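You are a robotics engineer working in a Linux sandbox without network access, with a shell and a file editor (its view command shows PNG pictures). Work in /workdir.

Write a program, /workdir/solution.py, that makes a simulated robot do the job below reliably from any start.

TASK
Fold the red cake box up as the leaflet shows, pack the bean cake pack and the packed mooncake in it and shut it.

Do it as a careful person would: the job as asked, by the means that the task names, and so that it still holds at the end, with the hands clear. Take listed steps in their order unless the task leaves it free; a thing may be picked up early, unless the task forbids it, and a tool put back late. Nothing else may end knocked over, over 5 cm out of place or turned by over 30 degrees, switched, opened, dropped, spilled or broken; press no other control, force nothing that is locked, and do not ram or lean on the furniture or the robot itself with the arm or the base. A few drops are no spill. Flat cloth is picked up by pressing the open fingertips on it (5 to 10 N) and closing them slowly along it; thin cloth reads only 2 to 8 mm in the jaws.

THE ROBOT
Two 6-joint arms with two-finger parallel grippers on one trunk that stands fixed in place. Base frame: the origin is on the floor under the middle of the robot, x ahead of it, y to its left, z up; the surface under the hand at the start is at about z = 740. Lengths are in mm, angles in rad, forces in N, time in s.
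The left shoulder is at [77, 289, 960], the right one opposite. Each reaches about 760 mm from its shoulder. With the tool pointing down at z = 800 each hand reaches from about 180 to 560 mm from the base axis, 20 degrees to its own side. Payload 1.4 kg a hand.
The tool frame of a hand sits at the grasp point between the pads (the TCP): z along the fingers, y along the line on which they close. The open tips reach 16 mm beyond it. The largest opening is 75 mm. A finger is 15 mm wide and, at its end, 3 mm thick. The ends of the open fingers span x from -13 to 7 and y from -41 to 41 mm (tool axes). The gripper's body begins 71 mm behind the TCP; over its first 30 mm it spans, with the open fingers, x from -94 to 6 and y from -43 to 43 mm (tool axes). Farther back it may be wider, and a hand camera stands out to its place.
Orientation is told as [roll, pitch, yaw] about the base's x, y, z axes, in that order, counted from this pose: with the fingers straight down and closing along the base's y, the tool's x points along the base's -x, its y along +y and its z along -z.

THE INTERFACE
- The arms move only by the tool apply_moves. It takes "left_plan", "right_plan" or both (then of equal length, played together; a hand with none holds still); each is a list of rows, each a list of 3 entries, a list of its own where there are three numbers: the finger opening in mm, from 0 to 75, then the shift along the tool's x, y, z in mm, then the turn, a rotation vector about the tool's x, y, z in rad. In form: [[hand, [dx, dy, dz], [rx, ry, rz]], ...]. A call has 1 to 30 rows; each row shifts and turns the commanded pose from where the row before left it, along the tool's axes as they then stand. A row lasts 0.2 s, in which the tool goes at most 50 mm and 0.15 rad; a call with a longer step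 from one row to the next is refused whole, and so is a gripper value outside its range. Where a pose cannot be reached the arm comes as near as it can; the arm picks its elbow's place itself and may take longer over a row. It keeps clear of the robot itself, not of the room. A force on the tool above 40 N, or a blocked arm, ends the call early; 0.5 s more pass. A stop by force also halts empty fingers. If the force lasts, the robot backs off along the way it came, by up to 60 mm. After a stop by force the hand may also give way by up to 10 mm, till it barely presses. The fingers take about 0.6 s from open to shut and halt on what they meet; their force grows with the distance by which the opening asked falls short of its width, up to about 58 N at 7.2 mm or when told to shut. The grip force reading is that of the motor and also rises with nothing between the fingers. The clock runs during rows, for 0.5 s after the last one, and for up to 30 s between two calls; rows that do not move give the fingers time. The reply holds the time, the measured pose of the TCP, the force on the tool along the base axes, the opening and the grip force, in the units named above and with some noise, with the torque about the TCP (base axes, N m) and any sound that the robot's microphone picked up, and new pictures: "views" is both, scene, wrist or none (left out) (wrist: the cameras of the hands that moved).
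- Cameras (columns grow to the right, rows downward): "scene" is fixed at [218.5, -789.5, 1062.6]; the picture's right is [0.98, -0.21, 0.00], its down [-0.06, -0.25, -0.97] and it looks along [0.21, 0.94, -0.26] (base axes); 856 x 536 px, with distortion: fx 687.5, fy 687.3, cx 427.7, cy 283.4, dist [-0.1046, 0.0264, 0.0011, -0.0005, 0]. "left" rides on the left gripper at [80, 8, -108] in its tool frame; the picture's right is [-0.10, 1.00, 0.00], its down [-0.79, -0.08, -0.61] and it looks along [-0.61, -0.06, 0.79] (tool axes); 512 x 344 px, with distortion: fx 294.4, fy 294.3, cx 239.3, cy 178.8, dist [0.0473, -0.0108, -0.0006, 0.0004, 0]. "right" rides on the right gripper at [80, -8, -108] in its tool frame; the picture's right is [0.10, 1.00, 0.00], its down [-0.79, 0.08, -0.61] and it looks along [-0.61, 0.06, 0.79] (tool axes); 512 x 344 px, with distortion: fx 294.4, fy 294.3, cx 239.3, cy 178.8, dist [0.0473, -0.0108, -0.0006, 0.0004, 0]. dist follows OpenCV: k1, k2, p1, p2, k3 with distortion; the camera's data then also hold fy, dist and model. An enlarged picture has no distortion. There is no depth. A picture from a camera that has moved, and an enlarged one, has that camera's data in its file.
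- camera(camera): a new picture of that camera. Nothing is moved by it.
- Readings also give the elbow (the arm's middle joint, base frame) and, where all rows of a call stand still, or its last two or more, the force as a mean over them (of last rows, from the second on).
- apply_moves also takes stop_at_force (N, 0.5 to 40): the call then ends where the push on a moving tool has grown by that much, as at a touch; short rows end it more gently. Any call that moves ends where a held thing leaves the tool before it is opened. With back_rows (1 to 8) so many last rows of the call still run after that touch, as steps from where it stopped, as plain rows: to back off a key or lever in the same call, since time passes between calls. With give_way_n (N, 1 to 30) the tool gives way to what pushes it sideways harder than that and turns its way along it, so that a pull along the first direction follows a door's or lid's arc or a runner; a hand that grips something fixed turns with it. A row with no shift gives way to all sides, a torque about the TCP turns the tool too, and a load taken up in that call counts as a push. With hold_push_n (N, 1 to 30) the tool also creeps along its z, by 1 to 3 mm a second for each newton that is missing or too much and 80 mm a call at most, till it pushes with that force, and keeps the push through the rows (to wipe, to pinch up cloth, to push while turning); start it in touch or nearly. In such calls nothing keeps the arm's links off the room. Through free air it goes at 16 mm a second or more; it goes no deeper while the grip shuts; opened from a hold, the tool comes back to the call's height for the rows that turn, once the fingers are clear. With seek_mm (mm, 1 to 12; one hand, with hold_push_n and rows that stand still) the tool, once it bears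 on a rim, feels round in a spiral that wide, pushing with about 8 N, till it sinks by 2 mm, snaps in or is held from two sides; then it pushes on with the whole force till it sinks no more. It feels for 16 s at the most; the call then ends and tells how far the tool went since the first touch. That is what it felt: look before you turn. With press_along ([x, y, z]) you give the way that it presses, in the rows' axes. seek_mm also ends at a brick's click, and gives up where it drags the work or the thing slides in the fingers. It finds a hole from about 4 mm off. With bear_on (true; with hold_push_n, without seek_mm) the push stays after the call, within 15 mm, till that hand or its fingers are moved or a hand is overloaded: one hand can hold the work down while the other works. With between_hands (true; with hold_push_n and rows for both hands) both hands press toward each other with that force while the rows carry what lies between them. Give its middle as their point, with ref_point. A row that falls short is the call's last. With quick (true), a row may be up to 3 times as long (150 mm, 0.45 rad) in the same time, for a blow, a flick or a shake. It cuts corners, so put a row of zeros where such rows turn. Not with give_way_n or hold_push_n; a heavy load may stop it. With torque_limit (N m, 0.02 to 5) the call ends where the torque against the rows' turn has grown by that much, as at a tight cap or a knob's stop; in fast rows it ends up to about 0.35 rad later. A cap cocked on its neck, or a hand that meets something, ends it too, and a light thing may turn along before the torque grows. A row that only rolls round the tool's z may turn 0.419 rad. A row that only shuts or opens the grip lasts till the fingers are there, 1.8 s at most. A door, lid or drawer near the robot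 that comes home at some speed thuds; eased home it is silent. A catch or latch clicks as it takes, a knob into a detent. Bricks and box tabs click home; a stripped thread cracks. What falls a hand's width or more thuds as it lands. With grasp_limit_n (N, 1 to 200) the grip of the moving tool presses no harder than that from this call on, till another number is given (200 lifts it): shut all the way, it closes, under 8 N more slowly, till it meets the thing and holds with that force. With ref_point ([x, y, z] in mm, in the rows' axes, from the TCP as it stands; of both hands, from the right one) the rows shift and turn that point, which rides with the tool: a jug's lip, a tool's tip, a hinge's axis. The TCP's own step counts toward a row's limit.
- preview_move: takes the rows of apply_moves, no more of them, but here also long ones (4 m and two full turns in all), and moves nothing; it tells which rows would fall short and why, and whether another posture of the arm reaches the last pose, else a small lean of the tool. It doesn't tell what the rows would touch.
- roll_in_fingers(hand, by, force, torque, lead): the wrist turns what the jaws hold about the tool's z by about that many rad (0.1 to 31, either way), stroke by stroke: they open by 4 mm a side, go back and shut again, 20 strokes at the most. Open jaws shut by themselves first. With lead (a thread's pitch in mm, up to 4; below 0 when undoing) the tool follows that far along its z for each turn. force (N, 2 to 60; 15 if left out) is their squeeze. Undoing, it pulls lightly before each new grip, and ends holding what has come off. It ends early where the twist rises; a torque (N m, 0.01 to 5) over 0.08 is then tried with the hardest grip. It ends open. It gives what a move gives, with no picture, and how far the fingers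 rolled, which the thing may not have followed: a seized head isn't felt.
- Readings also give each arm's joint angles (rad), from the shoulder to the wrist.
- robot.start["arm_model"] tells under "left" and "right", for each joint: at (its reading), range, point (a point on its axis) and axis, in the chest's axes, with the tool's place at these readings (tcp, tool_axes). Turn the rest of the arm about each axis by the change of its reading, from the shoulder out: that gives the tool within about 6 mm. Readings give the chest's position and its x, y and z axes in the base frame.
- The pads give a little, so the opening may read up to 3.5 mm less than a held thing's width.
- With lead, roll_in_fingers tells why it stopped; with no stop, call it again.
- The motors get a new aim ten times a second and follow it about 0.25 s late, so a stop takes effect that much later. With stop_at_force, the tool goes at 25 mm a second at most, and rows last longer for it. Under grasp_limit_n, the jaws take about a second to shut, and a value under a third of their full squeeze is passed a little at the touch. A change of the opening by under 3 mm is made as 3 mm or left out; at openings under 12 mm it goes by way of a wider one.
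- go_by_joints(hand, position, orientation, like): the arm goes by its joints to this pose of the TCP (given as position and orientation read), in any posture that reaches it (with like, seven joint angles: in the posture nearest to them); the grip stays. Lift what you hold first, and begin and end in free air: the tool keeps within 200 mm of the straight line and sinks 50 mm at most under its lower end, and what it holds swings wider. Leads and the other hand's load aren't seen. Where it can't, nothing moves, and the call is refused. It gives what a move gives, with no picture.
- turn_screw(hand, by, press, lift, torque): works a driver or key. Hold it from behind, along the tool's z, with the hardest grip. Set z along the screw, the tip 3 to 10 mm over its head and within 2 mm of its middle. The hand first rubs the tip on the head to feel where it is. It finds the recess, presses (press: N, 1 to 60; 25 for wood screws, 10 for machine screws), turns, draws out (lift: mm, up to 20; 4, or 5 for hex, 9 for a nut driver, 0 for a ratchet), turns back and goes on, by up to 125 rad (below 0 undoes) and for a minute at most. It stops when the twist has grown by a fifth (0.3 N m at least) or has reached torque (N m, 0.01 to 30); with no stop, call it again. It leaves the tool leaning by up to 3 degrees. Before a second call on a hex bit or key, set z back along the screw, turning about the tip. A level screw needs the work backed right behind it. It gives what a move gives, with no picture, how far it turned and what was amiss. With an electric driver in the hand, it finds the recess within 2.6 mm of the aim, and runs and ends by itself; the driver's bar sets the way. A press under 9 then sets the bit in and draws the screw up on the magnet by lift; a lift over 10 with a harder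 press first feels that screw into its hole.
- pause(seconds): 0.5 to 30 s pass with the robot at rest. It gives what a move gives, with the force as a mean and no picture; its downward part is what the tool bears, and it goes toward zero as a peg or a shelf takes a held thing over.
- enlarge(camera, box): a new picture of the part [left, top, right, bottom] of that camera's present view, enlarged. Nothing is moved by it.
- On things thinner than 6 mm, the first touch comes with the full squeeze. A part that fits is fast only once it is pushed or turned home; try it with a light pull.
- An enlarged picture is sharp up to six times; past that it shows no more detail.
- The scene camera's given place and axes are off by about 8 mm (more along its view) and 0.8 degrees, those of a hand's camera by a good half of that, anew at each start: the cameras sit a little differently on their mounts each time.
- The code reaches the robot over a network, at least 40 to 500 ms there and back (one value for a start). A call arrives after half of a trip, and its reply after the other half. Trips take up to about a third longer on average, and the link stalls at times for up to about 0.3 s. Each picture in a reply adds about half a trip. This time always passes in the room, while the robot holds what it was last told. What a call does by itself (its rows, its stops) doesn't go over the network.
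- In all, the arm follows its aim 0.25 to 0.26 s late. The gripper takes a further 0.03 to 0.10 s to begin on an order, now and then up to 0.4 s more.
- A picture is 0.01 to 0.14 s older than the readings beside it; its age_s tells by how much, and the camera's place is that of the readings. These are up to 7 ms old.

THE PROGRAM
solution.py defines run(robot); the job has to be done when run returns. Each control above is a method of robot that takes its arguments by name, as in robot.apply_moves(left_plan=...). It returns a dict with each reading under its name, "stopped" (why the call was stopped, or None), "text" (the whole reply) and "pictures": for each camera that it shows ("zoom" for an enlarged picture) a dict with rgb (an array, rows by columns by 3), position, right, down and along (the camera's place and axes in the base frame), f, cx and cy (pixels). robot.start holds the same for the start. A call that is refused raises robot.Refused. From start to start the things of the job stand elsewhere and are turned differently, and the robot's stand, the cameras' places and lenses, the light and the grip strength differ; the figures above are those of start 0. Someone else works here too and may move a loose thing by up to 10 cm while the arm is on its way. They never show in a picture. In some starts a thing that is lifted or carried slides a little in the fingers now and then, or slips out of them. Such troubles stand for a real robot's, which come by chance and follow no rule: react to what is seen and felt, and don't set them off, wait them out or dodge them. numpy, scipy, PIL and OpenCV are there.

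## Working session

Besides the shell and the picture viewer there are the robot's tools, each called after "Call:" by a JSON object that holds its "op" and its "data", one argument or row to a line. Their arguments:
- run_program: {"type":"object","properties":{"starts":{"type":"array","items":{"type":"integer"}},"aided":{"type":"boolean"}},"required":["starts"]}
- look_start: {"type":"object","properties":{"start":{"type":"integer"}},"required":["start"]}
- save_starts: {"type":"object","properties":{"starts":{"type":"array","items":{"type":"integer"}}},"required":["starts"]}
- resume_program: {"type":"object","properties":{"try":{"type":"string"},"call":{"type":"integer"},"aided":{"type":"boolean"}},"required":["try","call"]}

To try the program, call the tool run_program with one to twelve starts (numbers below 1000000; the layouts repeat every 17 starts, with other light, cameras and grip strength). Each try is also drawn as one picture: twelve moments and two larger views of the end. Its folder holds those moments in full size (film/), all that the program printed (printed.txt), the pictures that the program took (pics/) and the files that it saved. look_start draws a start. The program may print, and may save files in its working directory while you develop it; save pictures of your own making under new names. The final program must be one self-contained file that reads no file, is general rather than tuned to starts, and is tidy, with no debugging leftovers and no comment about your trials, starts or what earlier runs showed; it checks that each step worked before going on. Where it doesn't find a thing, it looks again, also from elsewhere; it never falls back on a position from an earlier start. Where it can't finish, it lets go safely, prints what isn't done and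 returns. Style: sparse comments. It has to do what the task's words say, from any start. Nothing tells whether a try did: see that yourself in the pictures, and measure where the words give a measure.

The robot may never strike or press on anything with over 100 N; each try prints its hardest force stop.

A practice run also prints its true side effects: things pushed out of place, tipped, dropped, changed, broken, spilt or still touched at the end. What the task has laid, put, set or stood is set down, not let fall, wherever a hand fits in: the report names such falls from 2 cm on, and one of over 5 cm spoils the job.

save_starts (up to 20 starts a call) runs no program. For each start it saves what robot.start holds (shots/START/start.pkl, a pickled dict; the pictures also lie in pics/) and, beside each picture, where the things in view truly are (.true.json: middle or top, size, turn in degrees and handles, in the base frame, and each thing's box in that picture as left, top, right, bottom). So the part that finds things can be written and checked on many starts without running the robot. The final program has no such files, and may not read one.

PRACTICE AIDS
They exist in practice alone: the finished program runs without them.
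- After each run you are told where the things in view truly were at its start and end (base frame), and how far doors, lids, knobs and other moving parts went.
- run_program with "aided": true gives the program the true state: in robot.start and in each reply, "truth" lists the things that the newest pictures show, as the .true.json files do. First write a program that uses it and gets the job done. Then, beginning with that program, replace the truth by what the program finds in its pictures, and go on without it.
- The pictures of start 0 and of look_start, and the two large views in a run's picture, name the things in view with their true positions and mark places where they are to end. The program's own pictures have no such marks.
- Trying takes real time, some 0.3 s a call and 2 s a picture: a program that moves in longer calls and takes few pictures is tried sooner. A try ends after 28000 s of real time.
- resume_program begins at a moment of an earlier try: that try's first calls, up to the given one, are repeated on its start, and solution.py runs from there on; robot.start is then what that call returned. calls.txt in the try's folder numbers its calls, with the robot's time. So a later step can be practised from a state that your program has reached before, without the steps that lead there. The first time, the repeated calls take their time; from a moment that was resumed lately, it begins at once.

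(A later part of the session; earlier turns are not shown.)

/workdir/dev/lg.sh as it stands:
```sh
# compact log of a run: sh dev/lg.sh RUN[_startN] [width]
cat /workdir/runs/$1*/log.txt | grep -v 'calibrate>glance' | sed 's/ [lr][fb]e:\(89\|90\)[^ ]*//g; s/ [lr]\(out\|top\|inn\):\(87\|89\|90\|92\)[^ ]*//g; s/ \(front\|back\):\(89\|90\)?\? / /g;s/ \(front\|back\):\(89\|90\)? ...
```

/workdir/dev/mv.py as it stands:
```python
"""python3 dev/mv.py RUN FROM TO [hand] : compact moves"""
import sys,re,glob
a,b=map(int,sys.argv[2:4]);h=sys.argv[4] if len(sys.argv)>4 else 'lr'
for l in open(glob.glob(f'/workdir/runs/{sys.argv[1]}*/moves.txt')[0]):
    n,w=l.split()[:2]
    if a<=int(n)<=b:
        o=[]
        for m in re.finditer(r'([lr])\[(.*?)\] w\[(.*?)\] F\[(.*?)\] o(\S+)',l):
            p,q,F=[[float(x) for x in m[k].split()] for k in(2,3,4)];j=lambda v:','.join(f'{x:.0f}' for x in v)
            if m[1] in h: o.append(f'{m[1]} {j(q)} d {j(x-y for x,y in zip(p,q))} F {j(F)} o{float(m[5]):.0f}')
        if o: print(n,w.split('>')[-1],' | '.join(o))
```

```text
truly, at the end (base frame, mm): red cake box middle [399.0, 57.0, 741.0], turned -90.0 degrees; red cake box right wall top middle [399.0, -28.0, 809.0], turned to 93.0 degrees (shut 90.0, open 0.0); red cake box left wall top middle [399.0, 142.0, 809.0], turned to 93.7 degrees (shut 90.0, open 0.0); red cake box right outer wall middle [399.0, -31.0, 776.0], turned to 89.6 degrees (shut 90.0, open 0.0); red cake box right lid wing middle [400.0, -20.0, 782.0], turned to 90.4 degrees (shut 90.0, open 0.0); red cake box left outer wall middle [399.0, 146.0, 776.0], turned to 89.6 degrees (shut 90.0, open 0.0); red cake box left lid wing middle [399.0, 134.0, 782.0], turned to 90.2 degrees (shut 90.0, open 0.0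); red cake box right inner wall middle [399.0, -24.0, 776.0], turned to 86.4 degrees (shut 90.0, open 0.0); red cake box left inner wall middle [399.0, 138.0, 776.0], turned to 85.7 degrees (shut 90.0, open 0.0); red cake box lid middle [399.0, 57.0, 807.0], turned to 91.1 degrees (shut 90.0, open 0.0); red cake box front wall middle [337.0, 57.0, 775.0], turned to 89.2 degrees (shut 90.0, open 0.0); red cake box tuck flap middle [340.0, 57.0, 774.0], turned to 88.5 degrees (shut 90.0, open 0.0); red cake box back wall middle [460.0, 57.0, 776.0], turned to 91.1 degrees (shut 90.0, open 0.0)
truly, parts that move: red cake box front wall turns from 90 (shut) to 0 (open) degrees: 0 at the start, 0 to 159.1 on the way, 89.2 at the end; red cake box left outer wall turns from 90 (shut) to 0 (open) degrees: 0 at the start, -0.1 to 90.3 on the way, 89.6 at the end; red cake box left front ear turns from 90 (shut) to 0 (open) degrees: -0 at the start, -70.5 to 170.2 on the way, 89.5 at the end; red cake box back wall turns from 90 (shut) to 0 (open) degrees: -0 at the start, -0 to 150.8 on the way, 91.1 at the end; red cake box right inner wall turns from 90 (shut) to 0 (open) degrees: 0 at the start, 0 to 100.2 on the way, 86.4 at the end; red cake box left wall top turns from 90 (shut) to 0 (open) degrees: 0 at the start, 0 to 98.3 on the way, 93.7 at the end; red cake box left back ear turns from 90 (shut) to 0 (open) degrees: 0 at the start, -35.4 to 172 on the way, 89.6 at the end; red cake box right wall top turns from 90 (shut) to 0 (open) degrees: 0 at the start, 0 to 99.6 on the way, 93 at the end
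calls 450 t 937.5 real 1740

start 131: the program ran to its end; ended at 1010 s after 446 calls; force stops 0; side effects: none; picture: runs/119_start131/film.png
truly, at the start (base frame, mm): red cake box middle [325.0, 46.0, 741.0], turned -87.0 degrees; bean cake pack middle [509.0, -232.0, 750.0], turned 88.0 degrees; red cake box inside top [329.0, 47.0, 743.0], turned -87.0 degrees; packed mooncake middle [331.0, -347.0, 751.0], turned 177.0 degrees; red cake box left outer wall middle [318.0, 169.0, 741.0], turned to 0.0 degrees (shut 90.0, open 0.0); red cake box back wall middle [421.0, 52.0, 741.0], turned to -0.0 degrees (shut 90.0, open 0.0); red cake box front wall middle [230.0, 41.0, 741.0], turned to 0.0 degrees (shut 90.0, open 0.0); red cake box left back ear middle [413.0, 164.0, 741.0], turned to 0.0 degrees (shut 90.0, open 0.0); red cake box left front ear middle [225.0, 153.0, 741.0], turned to -0.0 degrees (shut 90.0, open 0.0); red cake box left wall top middle [316.0, 206.0, 741.0], turned to 0.0 degrees (shut 90.0, open 0.0); red cake box right outer wall middle [332.0, -76.0, 741.0], turned to 0.0 degrees (shut 90.0, open 0.0); red cake box left inner wall middle [314.0, 243.0, 741.0], turned to 0.0 degrees (shut 90.0, open 0.0); red cake box right back ear middle [426.0, -61.0, 741.0], turned to 0.0 degrees (shut 90.0, open 0.0); red cake box right front ear middle [238.0, -72.0, 741.0], turned to -0.0 degrees (shut 90.0, open 0.0); red cake box lid middle [514.0, 57.0, 741.0], turned to -0.0 degrees (shut 90.0, open 0.0); red cake box right inner wall middle [337.0, -150.0, 741.0], turned to 0.0 degrees (shut 90.0, open 0.0)
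truly, at the end (base frame, mm): red cake box right wall top middle [409.0, -19.0, 810.0], turned to 87.9 degrees (shut 90.0, open 0.0); red cake box left wall top middle [413.0, 151.0, 809.0], turned to 93.1 degrees (shut 90.0, open 0.0); red cake box right outer wall middle [409.0, -22.0, 776.0], turned to 89.6 degrees (shut 90.0, open 0.0); red cake box right lid wing middle [410.0, -11.0, 782.0], turned to 89.1 degrees (shut 90.0, open 0.0); red cake box left outer wall middle [413.0, 155.0, 776.0], turned to 89.6 degrees (shut 90.0, open 0.0); red cake box left lid wing middle [414.0, 144.0, 782.0], turned to 89.1 degrees (shut 90.0, open 0.0); red cake box right inner wall middle [409.0, -15.0, 776.0], turned to 91.5 degrees (shut 90.0, open 0.0); red cake box left inner wall middle [413.0, 148.0, 776.0], turned to 86.3 degrees (shut 90.0, open 0.0); red cake box lid middle [411.0, 66.0, 807.0], turned to 91.1 degrees (shut 90.0, open 0.0); red cake box front wall middle [349.0, 68.0, 775.0], turned to 89.2 degrees (shut 90.0, open 0.0); red cake box tuck flap middle [352.0, 68.0, 774.0], turned to 88.6 degrees (shut 90.0, open 0.0); red cake box back wall middle [472.0, 65.0, 776.0], turned to 91.1 degrees (shut 90.0, open 0.0)
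truly, parts that move: red cake box left outer wall turns from 90 (shut) to 0 (open) degrees: 0 at the start, 0 to 90.4 on the way, 89.6 at the end; red cake box back wall turns from 90 (shut) to 0 (open) degrees: -0 at the start, -0 to 152.2 on the way, 91.1 at the end; red cake box front wall turns from 90 (shut) to 0 (open) degrees: 0 at the start, 0 to 159.8 on the way, 89.2 at the end; red cake box left back ear turns from 90 (shut) to 0 (open) degrees: 0 at the start, -39.8 to 172 on the way, 89.6 at the end; red cake box left front ear turns from 90 (shut) to 0 (open) degrees: -0 at the start, -72.8 to 172 on the way, 89.5 at the end; red cake box left wall top turns from 90 (shut) to 0 (open) degrees: 0 at the start, 0 to 98.4 on the way, 93.1 at the end; red cake box right outer wall turns from 90 (shut) to 0 (open) degrees: 0 at the start, 0 to 90.5 on the way, 89.6 at the end; red cake box left inner wall turns from 90 (shut) to 0 (open) degrees: 0 at the start, 0 to 115 on the way, 86.3 at the end
packing the packed mooncake: stopped in row 13 (right hand): the held thing left the tool; the commanded pose is now the measured one
calls 446 t 1009.1 real 1742

start 132: the program ran to its end; ended at 324 s after 159 calls; force stops 0; side effects: none; picture: runs/119_start132/film.png
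truly, at the start (base frame, mm): red cake box middle [431.0, 265.0, 741.0], turned -81.0 degrees; bean cake pack middle [468.0, -48.0, 750.0], turned -32.0 degrees; red cake box inside top [435.0, 266.0, 743.0], turned -81.0 degrees; packed mooncake middle [363.0, -38.0, 751.0], turned -28.0 degrees; red cake box front wall middle [337.0, 250.0, 741.0], turned to 0.0 degrees (shut 90.0, open 0.0); red cake box left front ear middle [320.0, 361.0, 741.0], turned to -0.0 degrees (shut 90.0, open 0.0); red cake box right front ear middle [356.0, 139.0, 741.0], turned to -0.0 degrees (shut 90.0, open 0.0); red cake box left outer wall middle [411.0, 386.0, 741.0], turned to 0.0 degrees (shut 90.0, open 0.0); red cake box left wall top middle [405.0, 423.0, 741.0], turned to 0.0 degrees (shut 90.0, open 0.0); red cake box left inner wall middle [399.0, 459.0, 741.0], turned to 0.0 degrees (shut 90.0, open 0.0); red cake box right outer wall middle [451.0, 144.0, 741.0], turned to 0.0 degrees (shut 90.0, open 0.0); yellow t-shirt middle [577.0, -406.0, 766.0], its own corners (two of the hem, then the upper outer ends) [[595.0, -414.0, 741.0], [561.0, -356.0, 741.0], [539.0, -319.0, 745.0], [643.0, -479.0, 741.0]], the middle of its top edge [576.0, -291.0, 741.0], 24% lying open; red cake box back wall middle [525.0, 281.0, 741.0], turned to -0.0 degrees (shut 90.0, open 0.0); red cake box right wall top middle [457.0, 107.0, 741.0], turned to 0.0 degrees (shut 90.0, open 0.0); red cake box left back ear middle [505.0, 391.0, 741.0], turned to 0.0 degrees (shut 90.0, open 0.0); red cake box right inner wall middle [463.0, 71.0, 741.0], turned to 0.0 degrees (shut 90.0, open 0.0)
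truly, at the end (base frame, mm): red cake box middle [205.0, 453.0, 182.0], turned 17.0 degrees; bean cake pack middle [463.0, -244.0, 750.0], turned -1.0 degrees; red cake box inside top [205.0, 457.0, 181.0], turned 17.0 degrees; packed mooncake middle [331.0, -254.0, 751.0], turned -2.0 degrees
truly, parts that move: red cake box front wall turns from 90 (shut) to 0 (open) degrees: 0 at the start, 0 to 0 on the way, -0 at the end; red cake box left front ear turns from 90 (shut) to 0 (open) degrees: -0 at the start, -0 to -0 on the way, 0 at the end; red cake box right front ear turns from 90 (shut) to 0 (open) degrees: -0 at the start, -0 to -0 on the way, -0 at the end; red cake box left outer wall turns from 90 (shut) to 0 (open) degrees: 0 at the start, 0 to 0 on the way, 0 at the end; red cake box left wall top turns from 90 (shut) to 0 (open) degrees: 0 at the start, 0 to 0.2 on the way, 0.2 at the end; red cake box left inner wall turns from 90 (shut) to 0 (open) degrees: 0 at the start, 0 to 0 on the way, 0 at the end; red cake box right outer wall turns from 90 (shut) to 0 (open) degrees: 0 at the start, 0 to 0 on the way, 0 at the end; red cake box back wall turns from 90 (shut) to 0 (open) degrees: -0 at the start, -1.5 to 5.3 on the way, -1.5 at the end
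setting the packed mooncake aside: the packed mooncake is out of sight
TROUBLE the box cannot be made out ['fold_box', 'ensure', 'attempt', 'bend_back', 'look_', 'look']
calls 159 t 323.5 real 499

start 133: the program ran to its end; ended at 1151 s after 484 calls; force stops 0; side effects: none; picture: runs/119_start133/film.png
truly, at the start (base frame, mm): red cake box middle [288.0, 208.0, 741.0], turned -67.0 degrees; bean cake pack middle [301.0, -202.0, 750.0], turned 52.0 degrees; red cake box inside top [291.0, 210.0, 743.0], turned -67.0 degrees; packed mooncake middle [252.0, -75.0, 751.0], turned 11.0 degrees; red cake box back wall middle [376.0, 245.0, 741.0], turned to -0.0 degrees (shut 90.0, open 0.0); red cake box right back ear middle [418.0, 141.0, 741.0], turned to 0.0 degrees (shut 90.0, open 0.0); red cake box right outer wall middle [335.0, 95.0, 741.0], turned to 0.0 degrees (shut 90.0, open 0.0); red cake box right front ear middle [244.0, 68.0, 741.0], turned to -0.0 degrees (shut 90.0, open 0.0); red cake box right inner wall middle [364.0, 27.0, 741.0], turned to 0.0 degrees (shut 90.0, open 0.0); red cake box right wall top middle [349.0, 60.0, 741.0], turned to 0.0 degrees (shut 90.0, open 0.0); red cake box left back ear middle [331.0, 348.0, 741.0], turned to 0.0 degrees (shut 90.0, open 0.0); red cake box lid middle [463.0, 281.0, 741.0], turned to -0.0 degrees (shut 90.0, open 0.0); red cake box front wall middle [200.0, 171.0, 741.0], turned to 0.0 degrees (shut 90.0, open 0.0); red cake box left outer wall middle [241.0, 321.0, 741.0], turned to 0.0 degrees (shut 90.0, open 0.0); red cake box right lid wing middle [503.0, 187.0, 741.0], turned to 0.0 degrees (shut 90.0, open 0.0); red cake box left wall top middle [226.0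, 355.0, 741.0], turned to 0.0 degrees (shut 90.0, open 0.0)
truly, at the end (base frame, mm): red cake box right wall top middle [403.0, -28.0, 809.0], turned to 93.1 degrees (shut 90.0, open 0.0); red cake box left wall top middle [402.0, 142.0, 809.0], turned to 93.6 degrees (shut 90.0, open 0.0); red cake box right outer wall middle [403.0, -32.0, 776.0], turned to 89.6 degrees (shut 90.0, open 0.0); red cake box left outer wall middle [402.0, 145.0, 776.0], turned to 89.6 degrees (shut 90.0, open 0.0); red cake box right lid wing middle [404.0, -20.0, 782.0], turned to 90.1 degrees (shut 90.0, open 0.0); red cake box left lid wing middle [402.0, 133.0, 782.0], turned to 90.7 degrees (shut 90.0, open 0.0); red cake box right inner wall middle [403.0, -25.0, 776.0], turned to 86.3 degrees (shut 90.0, open 0.0); red cake box left inner wall middle [402.0, 138.0, 776.0], turned to 85.8 degrees (shut 90.0, open 0.0); red cake box lid middle [403.0, 57.0, 807.0], turned to 91.1 degrees (shut 90.0, open 0.0); red cake box front wall middle [340.0, 56.0, 775.0], turned to 89.2 degrees (shut 90.0, open 0.0); red cake box tuck flap middle [343.0, 56.0, 774.0], turned to 88.5 degrees (shut 90.0, open 0.0); red cake box back wall middle [463.0, 57.0, 776.0], turned to 91.1 degrees (shut 90.0, open 0.0); yellow t-shirt middle [427.0, -456.0, 766.0], its own corners (two of the hem, then the upper outer ends) [[445.0, -464.0, 741.0], [411.0, -406.0, 741.0], [389.0, -369.0, 745.0], [493.0, -529.0, 741.0]], the middle of its top edge [426.0, -341.0, 741.0], 24% lying open; box leaflet middle [749.0, 210.0, 873.0], turned -90.0 degrees
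truly, parts that move: red cake box back wall turns from 90 (shut) to 0 (open) degrees: -0 at the start, -0 to 151.6 on the way, 91.1 at the end; red cake box right back ear turns from 90 (shut) to 0 (open) degrees: 0 at the start, -38.2 to 172 on the way, 89.5 at the end; red cake box right outer wall turns from 90 (shut) to 0 (open) degrees: 0 at the start, 0 to 90.5 on the way, 89.6 at the end; red cake box right front ear turns from 90 (shut) to 0 (open) degrees: -0 at the start, -70.4 to 172 on the way, 89.5 at the end; red cake box right inner wall turns from 90 (shut) to 0 (open) degrees: 0 at the start, 0 to 115.1 on the way, 86.3 at the end; red cake box right wall top turns from 90 (shut) to 0 (open) degrees: 0 at the start, 0 to 98.4 on the way, 93.1 at the end; red cake box left back ear turns from 90 (shut) to 0 (open) degrees: 0 at the start, -38.2 to 172 on the way, 89.6 at the end; red cake box lid turns from 90 (shut) to 0 (open) degrees: -0 at the start, -15.7 to 91.1 on the way, 91.1 at the end
moving the blank: left hand out of reach, approached as far as the arm can: row 2 (row 2: the arm would meet the robot's body; short by 11.0 mm and 0.052 rad)
calls 484 t 1149.7 real 1872

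start 134: the program ran to its end; ended at 949 s after 450 calls; force stops 0; side effects: none; picture: runs/119_start134/film.png
truly, at the start (base frame, mm): red cake box middle [321.0, 102.0, 741.0], turned -92.0 degrees; bean cake pack middle [218.0, -178.0, 750.0], turned -93.0 degrees; red cake box inside top [325.0, 102.0, 743.0], turned -92.0 degrees; packed mooncake middle [496.0, -256.0, 751.0], turned 56.0 degrees; red cake box right inner wall middle [315.0, -94.0, 741.0], turned to 0.0 degrees (shut 90.0, open 0.0); red cake box right wall top middle [316.0, -57.0, 741.0], turned to 0.0 degrees (shut 90.0, open 0.0); red cake box right outer wall middle [317.0, -20.0, 741.0], turned to 0.0 degrees (shut 90.0, open 0.0); red cake box right back ear middle [412.0, -13.0, 741.0], turned to 0.0 degrees (shut 90.0, open 0.0); red cake box front wall middle [226.0, 105.0, 741.0], turned to 0.0 degrees (shut 90.0, open 0.0); red cake box left outer wall middle [325.0, 225.0, 741.0], turned to 0.0 degrees (shut 90.0, open 0.0); red cake box left front ear middle [230.0, 218.0, 741.0], turned to -0.0 degrees (shut 90.0, open 0.0); red cake box back wall middle [417.0, 99.0, 741.0], turned to -0.0 degrees (shut 90.0, open 0.0); red cake box left wall top middle [326.0, 262.0, 741.0], turned to 0.0 degrees (shut 90.0, open 0.0); red cake box left back ear middle [419.0, 212.0, 741.0], turned to 0.0 degrees (shut 90.0, open 0.0); red cake box right front ear middle [223.0, -7.0, 741.0], turned to -0.0 degrees (shut 90.0, open 0.0); red cake box left inner wall middle [327.0, 299.0, 741.0], turned to 0.0 degrees (shut 90.0, open 0.0)
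truly, at the end (base frame, mm): red cake box right wall top middle [400.0, -7.0, 810.0], turned to 88.5 degrees (shut 90.0, open 0.0); red cake box left wall top middle [393.0, 163.0, 809.0], turned to 93.4 degrees (shut 90.0, open 0.0); red cake box right outer wall middle [401.0, -10.0, 776.0], turned to 89.6 degrees (shut 90.0, open 0.0); red cake box left outer wall middle [392.0, 166.0, 776.0], turned to 89.6 degrees (shut 90.0, open 0.0); red cake box right lid wing middle [401.0, 1.0, 782.0], turned to 90.1 degrees (shut 90.0, open 0.0); red cake box left lid wing middle [394.0, 155.0, 782.0], turned to 89.8 degrees (shut 90.0, open 0.0); red cake box right inner wall middle [400.0, -3.0, 776.0], turned to 90.9 degrees (shut 90.0, open 0.0); red cake box left inner wall middle [393.0, 159.0, 776.0], turned to 86.0 degrees (shut 90.0, open 0.0); red cake box lid middle [397.0, 78.0, 807.0], turned to 91.1 degrees (shut 90.0, open 0.0); red cake box front wall middle [335.0, 75.0, 775.0], turned to 89.2 degrees (shut 90.0, open 0.0); red cake box tuck flap middle [338.0, 75.0, 774.0], turned to 88.6 degrees (shut 90.0, open 0.0); red cake box back wall middle [457.0, 81.0, 776.0], turned to 91.1 degrees (shut 90.0, open 0.0)
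truly, parts that move: red cake box right inner wall turns from 90 (shut) to 0 (open) degrees: 0 at the start, 0 to 113.4 on the way, 90.9 at the end; red cake box right wall top turns from 90 (shut) to 0 (open) degrees: 0 at the start, 0 to 98.7 on the way, 88.5 at the end; red cake box right outer wall turns from 90 (shut) to 0 (open) degrees: 0 at the start, 0 to 90.4 on the way, 89.6 at the end; red cake box right back ear turns from 90 (shut) to 0 (open) degrees: 0 at the start, -36.2 to 171.9 on the way, 89.5 at the end; red cake box front wall turns from 90 (shut) to 0 (open) degrees: 0 at the start, 0 to 158.3 on the way, 89.2 at the end; red cake box left outer wall turns from 90 (shut) to 0 (open) degrees: 0 at the start, -0.2 to 90.4 on the way, 89.6 at the end; red cake box left front ear turns from 90 (shut) to 0 (open) degrees: -0 at the start, -67.5 to 171.5 on the way, 89.5 at the end; red cake box back wall turns from 90 (shut) to 0 (open) degrees: -0 at the start, -0 to 151.3 on the way, 91.1 at the end
calls 450 t 949.0 real 1717

start 135: the program ran to its end; ended at 1090 s after 521 calls; force stops 0; side effects: none; picture: runs/119_start135/film.png
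truly, at the start (base frame, mm): red cake box middle [313.0, 169.0, 741.0], turned -83.0 degrees; bean cake pack middle [511.0, -170.0, 750.0], turned 4.0 degrees; red cake box inside top [317.0, 170.0, 743.0], turned -83.0 degrees; packed mooncake middle [360.0, -186.0, 751.0], turned -173.0 degrees; red cake box back wall middle [408.0, 181.0, 741.0], turned to -0.0 degrees (shut 90.0, open 0.0); red cake box right back ear middle [421.0, 69.0, 741.0], turned to 0.0 degrees (shut 90.0, open 0.0); red cake box left back ear middle [393.0, 292.0, 741.0], turned to 0.0 degrees (shut 90.0, open 0.0); red cake box right outer wall middle [328.0, 48.0, 741.0], turned to 0.0 degrees (shut 90.0, open 0.0); red cake box left outer wall middle [299.0, 291.0, 741.0], turned to 0.0 degrees (shut 90.0, open 0.0); red cake box front wall middle [219.0, 158.0, 741.0], turned to 0.0 degrees (shut 90.0, open 0.0); red cake box lid middle [502.0, 192.0, 741.0], turned to -0.0 degrees (shut 90.0, open 0.0); red cake box right wall top middle [333.0, 11.0, 741.0], turned to 0.0 degrees (shut 90.0, open 0.0); red cake box left wall top middle [294.0, 328.0, 741.0], turned to 0.0 degrees (shut 90.0, open 0.0); yellow t-shirt middle [477.0, -456.0, 766.0], its own corners (two of the hem, then the upper outer ends) [[495.0, -464.0, 741.0], [461.0, -406.0, 741.0], [439.0, -369.0, 745.0], [543.0, -529.0, 741.0]], the middle of its top edge [476.0, -341.0, 741.0], 24% lying open; red cake box right lid wing middle [515.0, 91.0, 741.0], turned to 0.0 degrees (shut 90.0, open 0.0); red cake box right front ear middle [234.0, 46.0, 741.0], turned to -0.0 degrees (shut 90.0, open 0.0)
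truly, at the end (base frame, mm): red cake box right wall top middle [425.0, -7.0, 809.0], turned to 90.7 degrees (shut 90.0, open 0.0); red cake box left wall top middle [415.0, 163.0, 809.0], turned to 93.6 degrees (shut 90.0, open 0.0); red cake box right outer wall middle [425.0, -10.0, 776.0], turned to 89.6 degrees (shut 90.0, open 0.0); red cake box right lid wing middle [425.0, 2.0, 782.0], turned to 90.8 degrees (shut 90.0, open 0.0); red cake box right inner wall middle [425.0, -3.0, 776.0], turned to 88.7 degrees (shut 90.0, open 0.0); red cake box left outer wall middle [415.0, 167.0, 776.0], turned to 89.6 degrees (shut 90.0, open 0.0); red cake box left lid wing middle [416.0, 155.0, 782.0], turned to 90.7 degrees (shut 90.0, open 0.0); red cake box left inner wall middle [415.0, 160.0, 776.0], turned to 85.8 degrees (shut 90.0, open 0.0); red cake box lid middle [420.0, 78.0, 807.0], turned to 91.1 degrees (shut 90.0, open 0.0); red cake box front wall middle [358.0, 75.0, 775.0], turned to 89.2 degrees (shut 90.0, open 0.0); red cake box tuck flap middle [361.0, 75.0, 774.0], turned to 88.5 degrees (shut 90.0, open 0.0); red cake box back wall middle [481.0, 82.0, 776.0], turned to 91.1 degrees (shut 90.0, open 0.0); yellow t-shirt middle [477.0, -456.0, 766.0], its own corners (two of the hem, then the upper outer ends) [[495.0, -464.0, 741.0], [461.0, -406.0, 741.0], [439.0, -369.0, 745.0], [543.0, -529.0, 741.0]], the middle of its top edge [476.0, -341.0, 741.0], 24% lying open
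truly, parts that move: red cake box back wall turns from 90 (shut) to 0 (open) degrees: -0 at the start, -0 to 151.6 on the way, 91.1 at the end; red cake box right back ear turns from 90 (shut) to 0 (open) degrees: 0 at the start, -37.7 to 172 on the way, 89.5 at the end; red cake box left back ear turns from 90 (shut) to 0 (open) degrees: 0 at the start, -37.7 to 172 on the way, 89.6 at the end; red cake box right outer wall turns from 90 (shut) to 0 (open) degrees: 0 at the start, 0 to 90.4 on the way, 89.6 at the end; red cake box left outer wall turns from 90 (shut) to 0 (open) degrees: 0 at the start, -0.1 to 90.4 on the way, 89.6 at the end; red cake box front wall turns from 90 (shut) to 0 (open) degrees: 0 at the start, 0 to 160.5 on the way, 89.2 at the end; red cake box lid turns from 90 (shut) to 0 (open) degrees: -0 at the start, -16 to 91.1 on the way, 91.1 at the end; red cake box right wall top turns from 90 (shut) to 0 (open) degrees: 0 at the start, 0 to 98.6 on the way, 90.7 at the end
setting the bean cake pack aside: the bean cake pack is out of sight
bending the back wall: stopped in row 10 (right hand): the arm was blocked; the commanded pose is now the measured one
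bending the front wall: stopped in row 19 (right hand): the arm was blocked; the commanded pose is now the measured one
calls 521 t 1089.7 real 1808

start 136: the program ran to its end; ended at 895 s after 448 calls; force stops 0; side effects: none; picture: runs/119_start136/film.png
truly, at the start (base frame, mm): red cake box middle [356.0, 134.0, 741.0], turned -89.0 degrees; bean cake pack middle [359.0, -225.0, 750.0], turned 109.0 degrees; red cake box inside top [360.0, 134.0, 743.0], turned -89.0 degrees; packed mooncake middle [267.0, -178.0, 751.0], turned 124.0 degrees; red cake box front wall middle [261.0, 132.0, 741.0], turned to 0.0 degrees (shut 90.0, open 0.0); red cake box right front ear middle [264.0, 19.0, 741.0], turned to -0.0 degrees (shut 90.0, open 0.0); red cake box right outer wall middle [359.0, 11.0, 741.0], turned to 0.0 degrees (shut 90.0, open 0.0); red cake box right inner wall middle [360.0, -63.0, 741.0], turned to 0.0 degrees (shut 90.0, open 0.0); red cake box right wall top middle [360.0, -26.0, 741.0], turned to 0.0 degrees (shut 90.0, open 0.0); red cake box back wall middle [452.0, 136.0, 741.0], turned to -0.0 degrees (shut 90.0, open 0.0); red cake box left front ear middle [260.0, 244.0, 741.0], turned to -0.0 degrees (shut 90.0, open 0.0); red cake box left outer wall middle [354.0, 256.0, 741.0], turned to 0.0 degrees (shut 90.0, open 0.0); red cake box right back ear middle [453.0, 23.0, 741.0], turned to 0.0 degrees (shut 90.0, open 0.0); red cake box left wall top middle [353.0, 294.0, 741.0], turned to 0.0 degrees (shut 90.0, open 0.0); red cake box left back ear middle [448.0, 248.0, 741.0], turned to 0.0 degrees (shut 90.0, open 0.0); red cake box left inner wall middle [352.0, 330.0, 741.0], turned to 0.0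 degrees (shut 90.0, open 0.0)
truly, at the end (base frame, mm): red cake box middle [405.0, 63.0, 741.0], turned -89.0 degrees; red cake box left wall top middle [404.0, 148.0, 809.0], turned to 93.3 degrees (shut 90.0, open 0.0); red cake box right wall top middle [407.0, -22.0, 810.0], turned to 85.2 degrees (shut 90.0, open 0.0); red cake box left outer wall middle [404.0, 151.0, 776.0], turned to 89.6 degrees (shut 90.0, open 0.0); red cake box right outer wall middle [407.0, -26.0, 776.0], turned to 89.6 degrees (shut 90.0, open 0.0); red cake box left lid wing middle [405.0, 140.0, 782.0], turned to 90.2 degrees (shut 90.0, open 0.0); red cake box right lid wing middle [408.0, -14.0, 782.0], turned to 90.0 degrees (shut 90.0, open 0.0); red cake box right inner wall middle [407.0, -19.0, 777.0], turned to 94.2 degrees (shut 90.0, open 0.0); red cake box left inner wall middle [404.0, 144.0, 776.0], turned to 86.0 degrees (shut 90.0, open 0.0); red cake box lid middle [406.0, 63.0, 807.0], turned to 91.1 degrees (shut 90.0, open 0.0); red cake box front wall middle [344.0, 62.0, 775.0], turned to 89.2 degrees (shut 90.0, open 0.0); red cake box tuck flap middle [347.0, 62.0, 774.0], turned to 88.6 degrees (shut 90.0, open 0.0); red cake box back wall middle [466.0, 64.0, 776.0], turned to 91.1 degrees (shut 90.0, open 0.0)
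truly, parts that move: red cake box front wall turns from 90 (shut) to 0 (open) degrees: 0 at the start, 0 to 160.6 on the way, 89.2 at the end; red cake box right front ear turns from 90 (shut) to 0 (open) degrees: -0 at the start, -75.7 to 172 on the way, 89.6 at the end; red cake box right outer wall turns from 90 (shut) to 0 (open) degrees: 0 at the start, 0 to 90.4 on the way, 89.6 at the end; red cake box right inner wall turns from 90 (shut) to 0 (open) degrees: 0 at the start, 0 to 113.6 on the way, 94.2 at the end; red cake box right wall top turns from 90 (shut) to 0 (open) degrees: 0 at the start, 0 to 98.5 on the way, 85.2 at the end; red cake box back wall turns from 90 (shut) to 0 (open) degrees: -0 at the start, -0 to 149.2 on the way, 91.1 at the end; red cake box left front ear turns from 90 (shut) to 0 (open) degrees: -0 at the start, -75.7 to 170.9 on the way, 89.5 at the end; red cake box left outer wall turns from 90 (shut) to 0 (open) degrees: 0 at the start, -0.1 to 90.4 on the way, 89.6 at the end
calls 448 t 894.8 real 1607

start 137: the program ran to its end; ended at 881 s after 421 calls; force stops 0; side effects: none; picture: runs/119_start137/film.png
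truly, at the start (base frame, mm): red cake box middle [379.0, 122.0, 741.0], turned -80.0 degrees; bean cake pack middle [292.0, -196.0, 750.0], turned 46.0 degrees; red cake box inside top [383.0, 123.0, 743.0], turned -80.0 degrees; packed mooncake middle [425.0, -250.0, 751.0], turned -151.0 degrees; red cake box front wall middle [286.0, 106.0, 741.0], turned to 0.0 degrees (shut 90.0, open 0.0); red cake box right inner wall middle [412.0, -72.0, 741.0], turned to 0.0 degrees (shut 90.0, open 0.0); red cake box left front ear middle [268.0, 217.0, 741.0], turned to -0.0 degrees (shut 90.0, open 0.0); red cake box right wall top middle [406.0, -36.0, 741.0], turned to 0.0 degrees (shut 90.0, open 0.0); red cake box right front ear middle [305.0, -5.0, 741.0], turned to -0.0 degrees (shut 90.0, open 0.0); red cake box left outer wall middle [359.0, 243.0, 741.0], turned to 0.0 degrees (shut 90.0, open 0.0); red cake box right outer wall middle [400.0, 1.0, 741.0], turned to 0.0 degrees (shut 90.0, open 0.0); red cake box back wall middle [474.0, 138.0, 741.0], turned to -0.0 degrees (shut 90.0, open 0.0); red cake box left wall top middle [353.0, 280.0, 741.0], turned to 0.0 degrees (shut 90.0, open 0.0); red cake box left back ear middle [453.0, 249.0, 741.0], turned to 0.0 degrees (shut 90.0, open 0.0); red cake box left inner wall middle [347.0, 316.0, 741.0], turned to 0.0 degrees (shut 90.0, open 0.0); red cake box right back ear middle [491.0, 27.0, 741.0], turned to 0.0 degrees (shut 90.0, open 0.0)
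truly, at the end (base frame, mm): red cake box left wall top middle [400.0, 162.0, 809.0], turned to 93.7 degrees (shut 90.0, open 0.0); red cake box right wall top middle [403.0, -8.0, 810.0], turned to 90.4 degrees (shut 90.0, open 0.0); red cake box left outer wall middle [400.0, 166.0, 776.0], turned to 89.6 degrees (shut 90.0, open 0.0); red cake box right outer wall middle [404.0, -11.0, 776.0], turned to 89.6 degrees (shut 90.0, open 0.0); red cake box left lid wing middle [401.0, 154.0, 782.0], turned to 89.6 degrees (shut 90.0, open 0.0); red cake box right lid wing middle [404.0, 0.0, 782.0], turned to 90.1 degrees (shut 90.0, open 0.0); red cake box left inner wall middle [400.0, 159.0, 776.0], turned to 85.7 degrees (shut 90.0, open 0.0); red cake box right inner wall middle [403.0, -4.0, 776.0], turned to 89.0 degrees (shut 90.0, open 0.0); red cake box lid middle [402.0, 77.0, 807.0], turned to 91.1 degrees (shut 90.0, open 0.0); red cake box front wall middle [340.0, 76.0, 775.0], turned to 89.2 degrees (shut 90.0, open 0.0); red cake box tuck flap middle [343.0, 76.0, 774.0], turned to 88.5 degrees (shut 90.0, open 0.0); red cake box back wall middle [462.0, 79.0, 776.0], turned to 91.1 degrees (shut 90.0, open 0.0)
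truly, parts that move: red cake box front wall turns from 90 (shut) to 0 (open) degrees: 0 at the start, 0 to 153.3 on the way, 89.2 at the end; red cake box right inner wall turns from 90 (shut) to 0 (open) degrees: 0 at the start, 0 to 113.9 on the way, 89 at the end; red cake box left front ear turns from 90 (shut) to 0 (open) degrees: -0 at the start, -50.2 to 172 on the way, 89.5 at the end; red cake box right wall top turns from 90 (shut) to 0 (open) degrees: 0 at the start, 0 to 99.4 on the way, 90.4 at the end; red cake box right front ear turns from 90 (shut) to 0 (open) degrees: -0 at the start, -50.2 to 172 on the way, 89.5 at the end; red cake box left outer wall turns from 90 (shut) to 0 (open) degrees: 0 at the start, -0.1 to 90.4 on the way, 89.6 at the end; red cake box right outer wall turns from 90 (shut) to 0 (open) degrees: 0 at the start, 0 to 90.5 on the way, 89.6 at the end; red cake box back wall turns from 90 (shut) to 0 (open) degrees: -0 at the start, -0 to 150.6 on the way, 91.1 at the end
calls 421 t 880.5 real 1649

start 138: the program ran to its end; ended at 377 s after 176 calls; force stops 0; side effects: gift on the floor; picture: runs/119_start138/film.png
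truly, at the start (base frame, mm): red cake box middle [383.0, 148.0, 741.0], turned -70.0 degrees; bean cake pack middle [421.0, -172.0, 750.0], turned -59.0 degrees; red cake box inside top [387.0, 149.0, 743.0], turned -70.0 degrees; packed mooncake middle [596.0, -11.0, 751.0], turned 10.0 degrees; red cake box left outer wall middle [341.0, 263.0, 741.0], turned to 0.0 degrees (shut 90.0, open 0.0); red cake box left front ear middle [256.0, 221.0, 741.0], turned to -0.0 degrees (shut 90.0, open 0.0); red cake box left wall top middle [328.0, 298.0, 741.0], turned to 0.0 degrees (shut 90.0, open 0.0); red cake box front wall middle [294.0, 115.0, 741.0], turned to 0.0 degrees (shut 90.0, open 0.0); red cake box right front ear middle [333.0, 10.0, 741.0], turned to -0.0 degrees (shut 90.0, open 0.0); red cake box left inner wall middle [315.0, 332.0, 741.0], turned to 0.0 degrees (shut 90.0, open 0.0); red cake box left back ear middle [433.0, 286.0, 741.0], turned to 0.0 degrees (shut 90.0, open 0.0); red cake box back wall middle [473.0, 181.0, 741.0], turned to -0.0 degrees (shut 90.0, open 0.0); red cake box right inner wall middle [451.0, -37.0, 741.0], turned to 0.0 degrees (shut 90.0, open 0.0); red cake box right wall top middle [438.0, -2.0, 741.0], turned to 0.0 degrees (shut 90.0, open 0.0); red cake box right outer wall middle [425.0, 33.0, 741.0], turned to 0.0 degrees (shut 90.0, open 0.0); red cake box left lid wing middle [526.0, 310.0, 741.0], turned to 0.0 degrees (shut 90.0, open 0.0)
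truly, at the end (base frame, mm): red cake box middle [199.0, 530.0, 14.0], turned 56.0 degrees; bean cake pack middle [335.0, -251.0, 750.0], turned 0.0 degrees; red cake box inside top [195.0, 532.0, 15.0], turned 56.0 degrees; packed mooncake middle [493.0, -266.0, 751.0], turned 0.0 degrees
truly, parts that move: red cake box left outer wall turns from 90 (shut) to 0 (open) degrees: 0 at the start, 0 to 0 on the way, -0 at the end; red cake box left front ear turns from 90 (shut) to 0 (open) degrees: -0 at the start, -0 to -0 on the way, 0 at the end; red cake box left wall top turns from 90 (shut) to 0 (open) degrees: 0 at the start, 0 to 0.3 on the way, 0.3 at the end; red cake box front wall turns from 90 (shut) to 0 (open) degrees: 0 at the start, -9 to 0 on the way, -9 at the end; red cake box right front ear turns from 90 (shut) to 0 (open) degrees: -0 at the start, -0 to -0 on the way, 0 at the end; red cake box left inner wall turns from 90 (shut) to 0 (open) degrees: 0 at the start, 0 to 0 on the way, -0 at the end; red cake box left back ear turns from 90 (shut) to 0 (open) degrees: 0 at the start, -0.2 to 0.3 on the way, -0.2 at the end; red cake box back wall turns from 90 (shut) to 0 (open) degrees: -0 at the start, -0 to 57.9 on the way, 18.8 at the end
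setting the bean cake pack aside: the bean cake pack is out of sight
TROUBLE the box cannot be made out ['fold_box', 'ensure', 'attempt', 'bend_front', 'look_', 'look']
calls 176 t 376.7 real 577

start 139: the program ran to its end; ended at 965 s after 445 calls; force stops 0; side effects: none; picture: runs/119_start139/film.png
truly, at the start (base frame, mm): red cake box middle [412.0, 86.0, 741.0], turned -84.0 degrees; bean cake pack middle [474.0, -263.0, 750.0], turned -105.0 degrees; red cake box inside top [416.0, 86.0, 743.0], turned -84.0 degrees; packed mooncake middle [382.0, -238.0, 751.0], turned -31.0 degrees; red cake box right inner wall middle [432.0, -110.0, 741.0], turned to 0.0 degrees (shut 90.0, open 0.0); red cake box right wall top middle [428.0, -73.0, 741.0], turned to 0.0 degrees (shut 90.0, open 0.0); red cake box right front ear middle [330.0, -36.0, 741.0], turned to -0.0 degrees (shut 90.0, open 0.0); red cake box front wall middle [317.0, 76.0, 741.0], turned to 0.0 degrees (shut 90.0, open 0.0); red cake box right outer wall middle [424.0, -36.0, 741.0], turned to 0.0 degrees (shut 90.0, open 0.0); red cake box left front ear middle [306.0, 188.0, 741.0], turned to -0.0 degrees (shut 90.0, open 0.0); red cake box right back ear middle [517.0, -17.0, 741.0], turned to 0.0 degrees (shut 90.0, open 0.0); red cake box left outer wall middle [399.0, 207.0, 741.0], turned to 0.0 degrees (shut 90.0, open 0.0); red cake box left wall top middle [395.0, 245.0, 741.0], turned to 0.0 degrees (shut 90.0, open 0.0); red cake box left inner wall middle [391.0, 281.0, 741.0], turned to 0.0 degrees (shut 90.0, open 0.0); red cake box back wall middle [507.0, 96.0, 741.0], turned to -0.0 degrees (shut 90.0, open 0.0); red cake box left back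 ear middle [494.0, 207.0, 741.0], turned to 0.0 degrees (shut 90.0, open 0.0)
truly, at the end (base frame, mm): red cake box left wall top middle [393.0, 155.0, 809.0], turned to 93.3 degrees (shut 90.0, open 0.0); red cake box right wall top middle [398.0, -15.0, 809.0], turned to 93.3 degrees (shut 90.0, open 0.0); red cake box left outer wall middle [393.0, 159.0, 776.0], turned to 89.6 degrees (shut 90.0, open 0.0); red cake box left lid wing middle [394.0, 147.0, 782.0], turned to 90.2 degrees (shut 90.0, open 0.0); red cake box right outer wall middle [398.0, -18.0, 776.0], turned to 89.6 degrees (shut 90.0, open 0.0); red cake box right lid wing middle [398.0, -7.0, 782.0], turned to 90.6 degrees (shut 90.0, open 0.0); red cake box left inner wall middle [393.0, 151.0, 776.0], turned to 86.1 degrees (shut 90.0, open 0.0); red cake box right inner wall middle [398.0, -11.0, 776.0], turned to 86.1 degrees (shut 90.0, open 0.0); red cake box lid middle [396.0, 70.0, 807.0], turned to 91.1 degrees (shut 90.0, open 0.0); red cake box front wall middle [333.0, 68.0, 775.0], turned to 89.2 degrees (shut 90.0, open 0.0); red cake box tuck flap middle [336.0, 68.0, 774.0], turned to 88.6 degrees (shut 90.0, open 0.0); red cake box back wall middle [456.0, 72.0, 776.0], turned to 91.1 degrees (shut 90.0, open 0.0)
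truly, parts that move: red cake box right inner wall turns from 90 (shut) to 0 (open) degrees: 0 at the start, 0 to 117.1 on the way, 86.1 at the end; red cake box right wall top turns from 90 (shut) to 0 (open) degrees: 0 at the start, 0 to 99.6 on the way, 93.3 at the end; red cake box right front ear turns from 90 (shut) to 0 (open) degrees: -0 at the start, -74.4 to 172 on the way, 89.6 at the end; red cake box front wall turns from 90 (shut) to 0 (open) degrees: 0 at the start, 0 to 160.3 on the way, 89.2 at the end; red cake box right outer wall turns from 90 (shut) to 0 (open) degrees: 0 at the start, 0 to 90.5 on the way, 89.6 at the end; red cake box left front ear turns from 90 (shut) to 0 (open) degrees: -0 at the start, -74.4 to 171.3 on the way, 89.6 at the end; red cake box right back ear turns from 90 (shut) to 0 (open) degrees: 0 at the start, -33.2 to 172 on the way, 89.5 at the end; red cake box left outer wall turns from 90 (shut) to 0 (open) degrees: 0 at the start, -0.1 to 90.4 on the way, 89.6 at the end
calls 445 t 964.2 real 1755
```

```bash
cd /workdir; sh dev/lg.sh 119_start132 | tail -12 | cut -c1-200; python3 dev/mv.py 119_start132 128 160 | cut -c1-200; sh dev/lg.sh 119_start138 | tail -14 | cut -c1-200; python3 dev/mv.py 119_start138 150 176 | cut -c1-200
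```

```text
71 locate pack ['0.82', '0.82'] [ 338. -248.    1.] box[-181. -492.  -10.] d[7. 6.] 3 
75 prepare lr  566/588 [422 272  11] d[-9  7  2]
81 drag_blank>shove lr  566/590 [380 201   5] d[-4  5  1]
87 drag_blank>shove lr  561/583 [331 136  -0] d[-1  2  1]
130 bend_wing>lift_edge>glance l  63/74 [329 136  -0] d[-3  2  1]
138 bend_wing lr  563/586 [331 136  -0] d[-1  2  1] lwin:17? 1s
140 bend_back>glance l  86/99 [331 136  -0] d[-1  2  1] lwin:17
146    !! bend_back thud None []
149 bend_back lr NO 2/559 [331 136  -0] d[ 126 -317 -107] tilt57 back:28~12? lwin:25~8? 24s
152 bend_back lr NO 0/513 [331 136  -0] d[ 126 -317 -107] tilt57 back:28~12? lwin:25~8? 45s
155 bend_back lr NO 1/552 [331 136  -0] d[ 126 -317 -107] tilt57 back:28~12? lwin:25~8? 86s
158 bend_back lr NO 0/436 [331 136  -0] d[ 126 -317 -107] tilt57 back:28~12? lwin:25~8? 71s
128 press_on r 175,-45,6 d 0,-1,1 F -1,-2,-14 o0
129 lift_edge l 198,105,19 d 4,-2,5 F -2,-0,-1 o74
131 lift_edge l 198,104,5 d -3,0,-1 F 4,1,-4 o74
132 lift_edge l 198,93,4 d -2,4,0 F 2,-8,-3 o75 | r 175,-45,6 d -2,1,0 F 2,6,-14 o0
133 lift_edge l 197,73,50 d 0,9,-7 F 0,-5,-2 o75 | r 175,-45,6 d -3,1,0 F 1,3,-12 o0
134 lift_edge l 199,109,81 d -2,1,-3 F -0,-0,0 o74 | r 175,-45,6 d -2,-2,-1 F 2,1,-13 o0
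135 bend_wing r 175,-45,50 d 0,-2,-5 F 0,-0,0 o0
136 look l -70,188,213 d 2,-1,3 F -2,-1,-0 o74 | r -70,-187,213 d 0,-2,2 F -0,0,0 o75
139 bend_back r -0,-35,50 d 1,1,1 F 1,1,-1 o0 | l 199,151,15 d 3,-2,3 F 2,0,-1 o0
141 press_on r 0,-35,5 d -2,-1,2 F 1,2,-8 o0 | l 198,135,5 d 1,-1,-1 F -2,-2,2 o0
142 press_on r -0,-35,7 d -2,-2,1 F 0,-0,-12 o0
143 bend_back l 197,55,14 d 6,-1,-1 F -4,-4,1 o0 | r -0,-35,7 d 0,-1,1 F -1,4,-12 o0
144 bend_back l 128,55,116 d 5,8,-2 F -2,-2,1 o0
145 bend_back l 129,200,129 d 0,-1,0 F -0,-1,0 o0
146 bend_back r 0,-35,60 d -5,0,-2 F 0,0,1 o0
147 look l -70,187,213 d 4,-3,2 F 0,0,1 o75 | r -70,-187,213 d -1,-3,-2 F -0,-0,1 o75
150 look l 36,209,227 d -1,-2,-1 F 2,-0,1 o75 | r 36,-209,227 d 1,-3,1 F -0,0,-1 o75
153 look l -82,174,175 d 2,0,0 F -2,-0,-1 o75 | r -82,-174,175 d 1,1,0 F -1,-1,-1 o75
156 look l 15,191,136 d 0,-1,-1 F 1,0,-1 o75 | r 15,-191,136 d 0,-2,-1 F 1,1,0 o75
159 look l -70,188,212 d -1,-1,1 F -1,-1,1 o75 | r -69,-187,213 d -1,-2,0 F 2,2,2 o75
73 prepare lr  583/605 [387 146  20] d[ 4 -2  0]
79 drag_blank>shove lr  574/604 [357 136   9] d[ 8 -0  0]
84 drag_blank>shove lr  575/601 [331 133   1] d[ 9 -1 -1]
127 bend_wing>lift_edge>glance l  64/92 [333 134   1] d[11  0 -1]
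135 bend_wing lr  584/612 [334 134   1] d[12 -0 -1] lwin:19? 1s
140 drag_blank>shove lr  577/611 [330 134   0] d[12 -0  0] lwin:19?
142 bend_back>glance l  93/102 [330 134   0] d[12  0  0] lwin:19
151 bend_back lr  546/606 [339 132 -10] d[12  0 -0] back:21? lwin:25? 5s
156 drag_blank>shove lr  539/585 [367 137  -1] d[12  0 -0] back:20? lwin:25 4s
160    !! bend_front thud None []
166 bend_front lr NO 1/611 [367 137  -1] d[ 168 -393 -147] tilt11 front:24~10? back:16~7? lwin:25? 50s
169 bend_front lr NO 0/661 [367 137  -1] d[ 168 -393 -147] tilt11 front:24~10? back:16~7? lwin:25? 110s
172 bend_front lr NO 0/594 [367 137  -1] d[ 168 -393 -147] tilt11 front:24~10? back:16~7? lwin:25? 49s
175 bend_front lr NO 0/540 [367 137  -1] d[ 168 -393 -147] tilt11 front:24~10? back:16~7? lwin:25? 38s
152 shove l -2,125,23 d -1,-3,0 F -0,1,-1 o0 | r 0,-126,23 d -5,0,0 F -1,0,-1 o0
153 shove l 3,130,73 d 0,0,2 F 1,0,1 o0 | r 76,-108,73 d -4,1,-2 F 0,0,1 o0
154 look l -70,187,213 d -1,-1,1 F -2,1,0 o75 | r -70,-187,213 d 0,-1,1 F -2,-2,-2 o75
157 bend_front r -98,-36,50 d -5,-4,-2 F 2,3,-2 o0 | l 149,170,6 d 0,-2,2 F 1,1,-2 o0
158 press_on r -98,-35,5 d -4,-2,0 F 1,2,-6 o0 | l 151,58,6 d 9,7,1 F -3,-3,1 o0
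159 press_on r -98,-35,5 d -4,-4,-2 F 0,1,-12 o0
160 bend_front l -12,58,197 d -4,-3,0 F -2,0,-1 o0
161 bend_front l 126,58,94 d -2,-3,0 F 2,-0,-1 o0
162 bend_front r -98,-35,70 d -1,-2,-3 F 0,0,1 o0 | l 151,170,5 d -1,-1,2 F 3,2,-1 o0
163 bend_front l 93,200,130 d -1,-1,0 F -3,-2,2 o0
164 look l -70,187,213 d 2,0,2 F -0,-0,-1 o75 | r -70,-187,213 d -1,-2,0 F 0,-0,2 o75
167 look l 36,209,227 d -1,-2,0 F 1,0,1 o75 | r 36,-209,227 d -2,1,0 F 3,2,1 o75
170 look l -82,174,175 d 1,0,0 F 2,0,-0 o75 | r -82,-174,175 d -1,0,0 F -1,-2,-1 o75
173 look l 15,191,136 d -2,-1,0 F 2,1,-0 o75 | r 15,-191,136 d -1,-1,-1 F 0,0,-0 o75
176 look l -69,187,214 d -1,-2,2 F 0,-1,-0 o75 | r -70,-187,213 d -1,0,0 F -2,-0,0 o75
```

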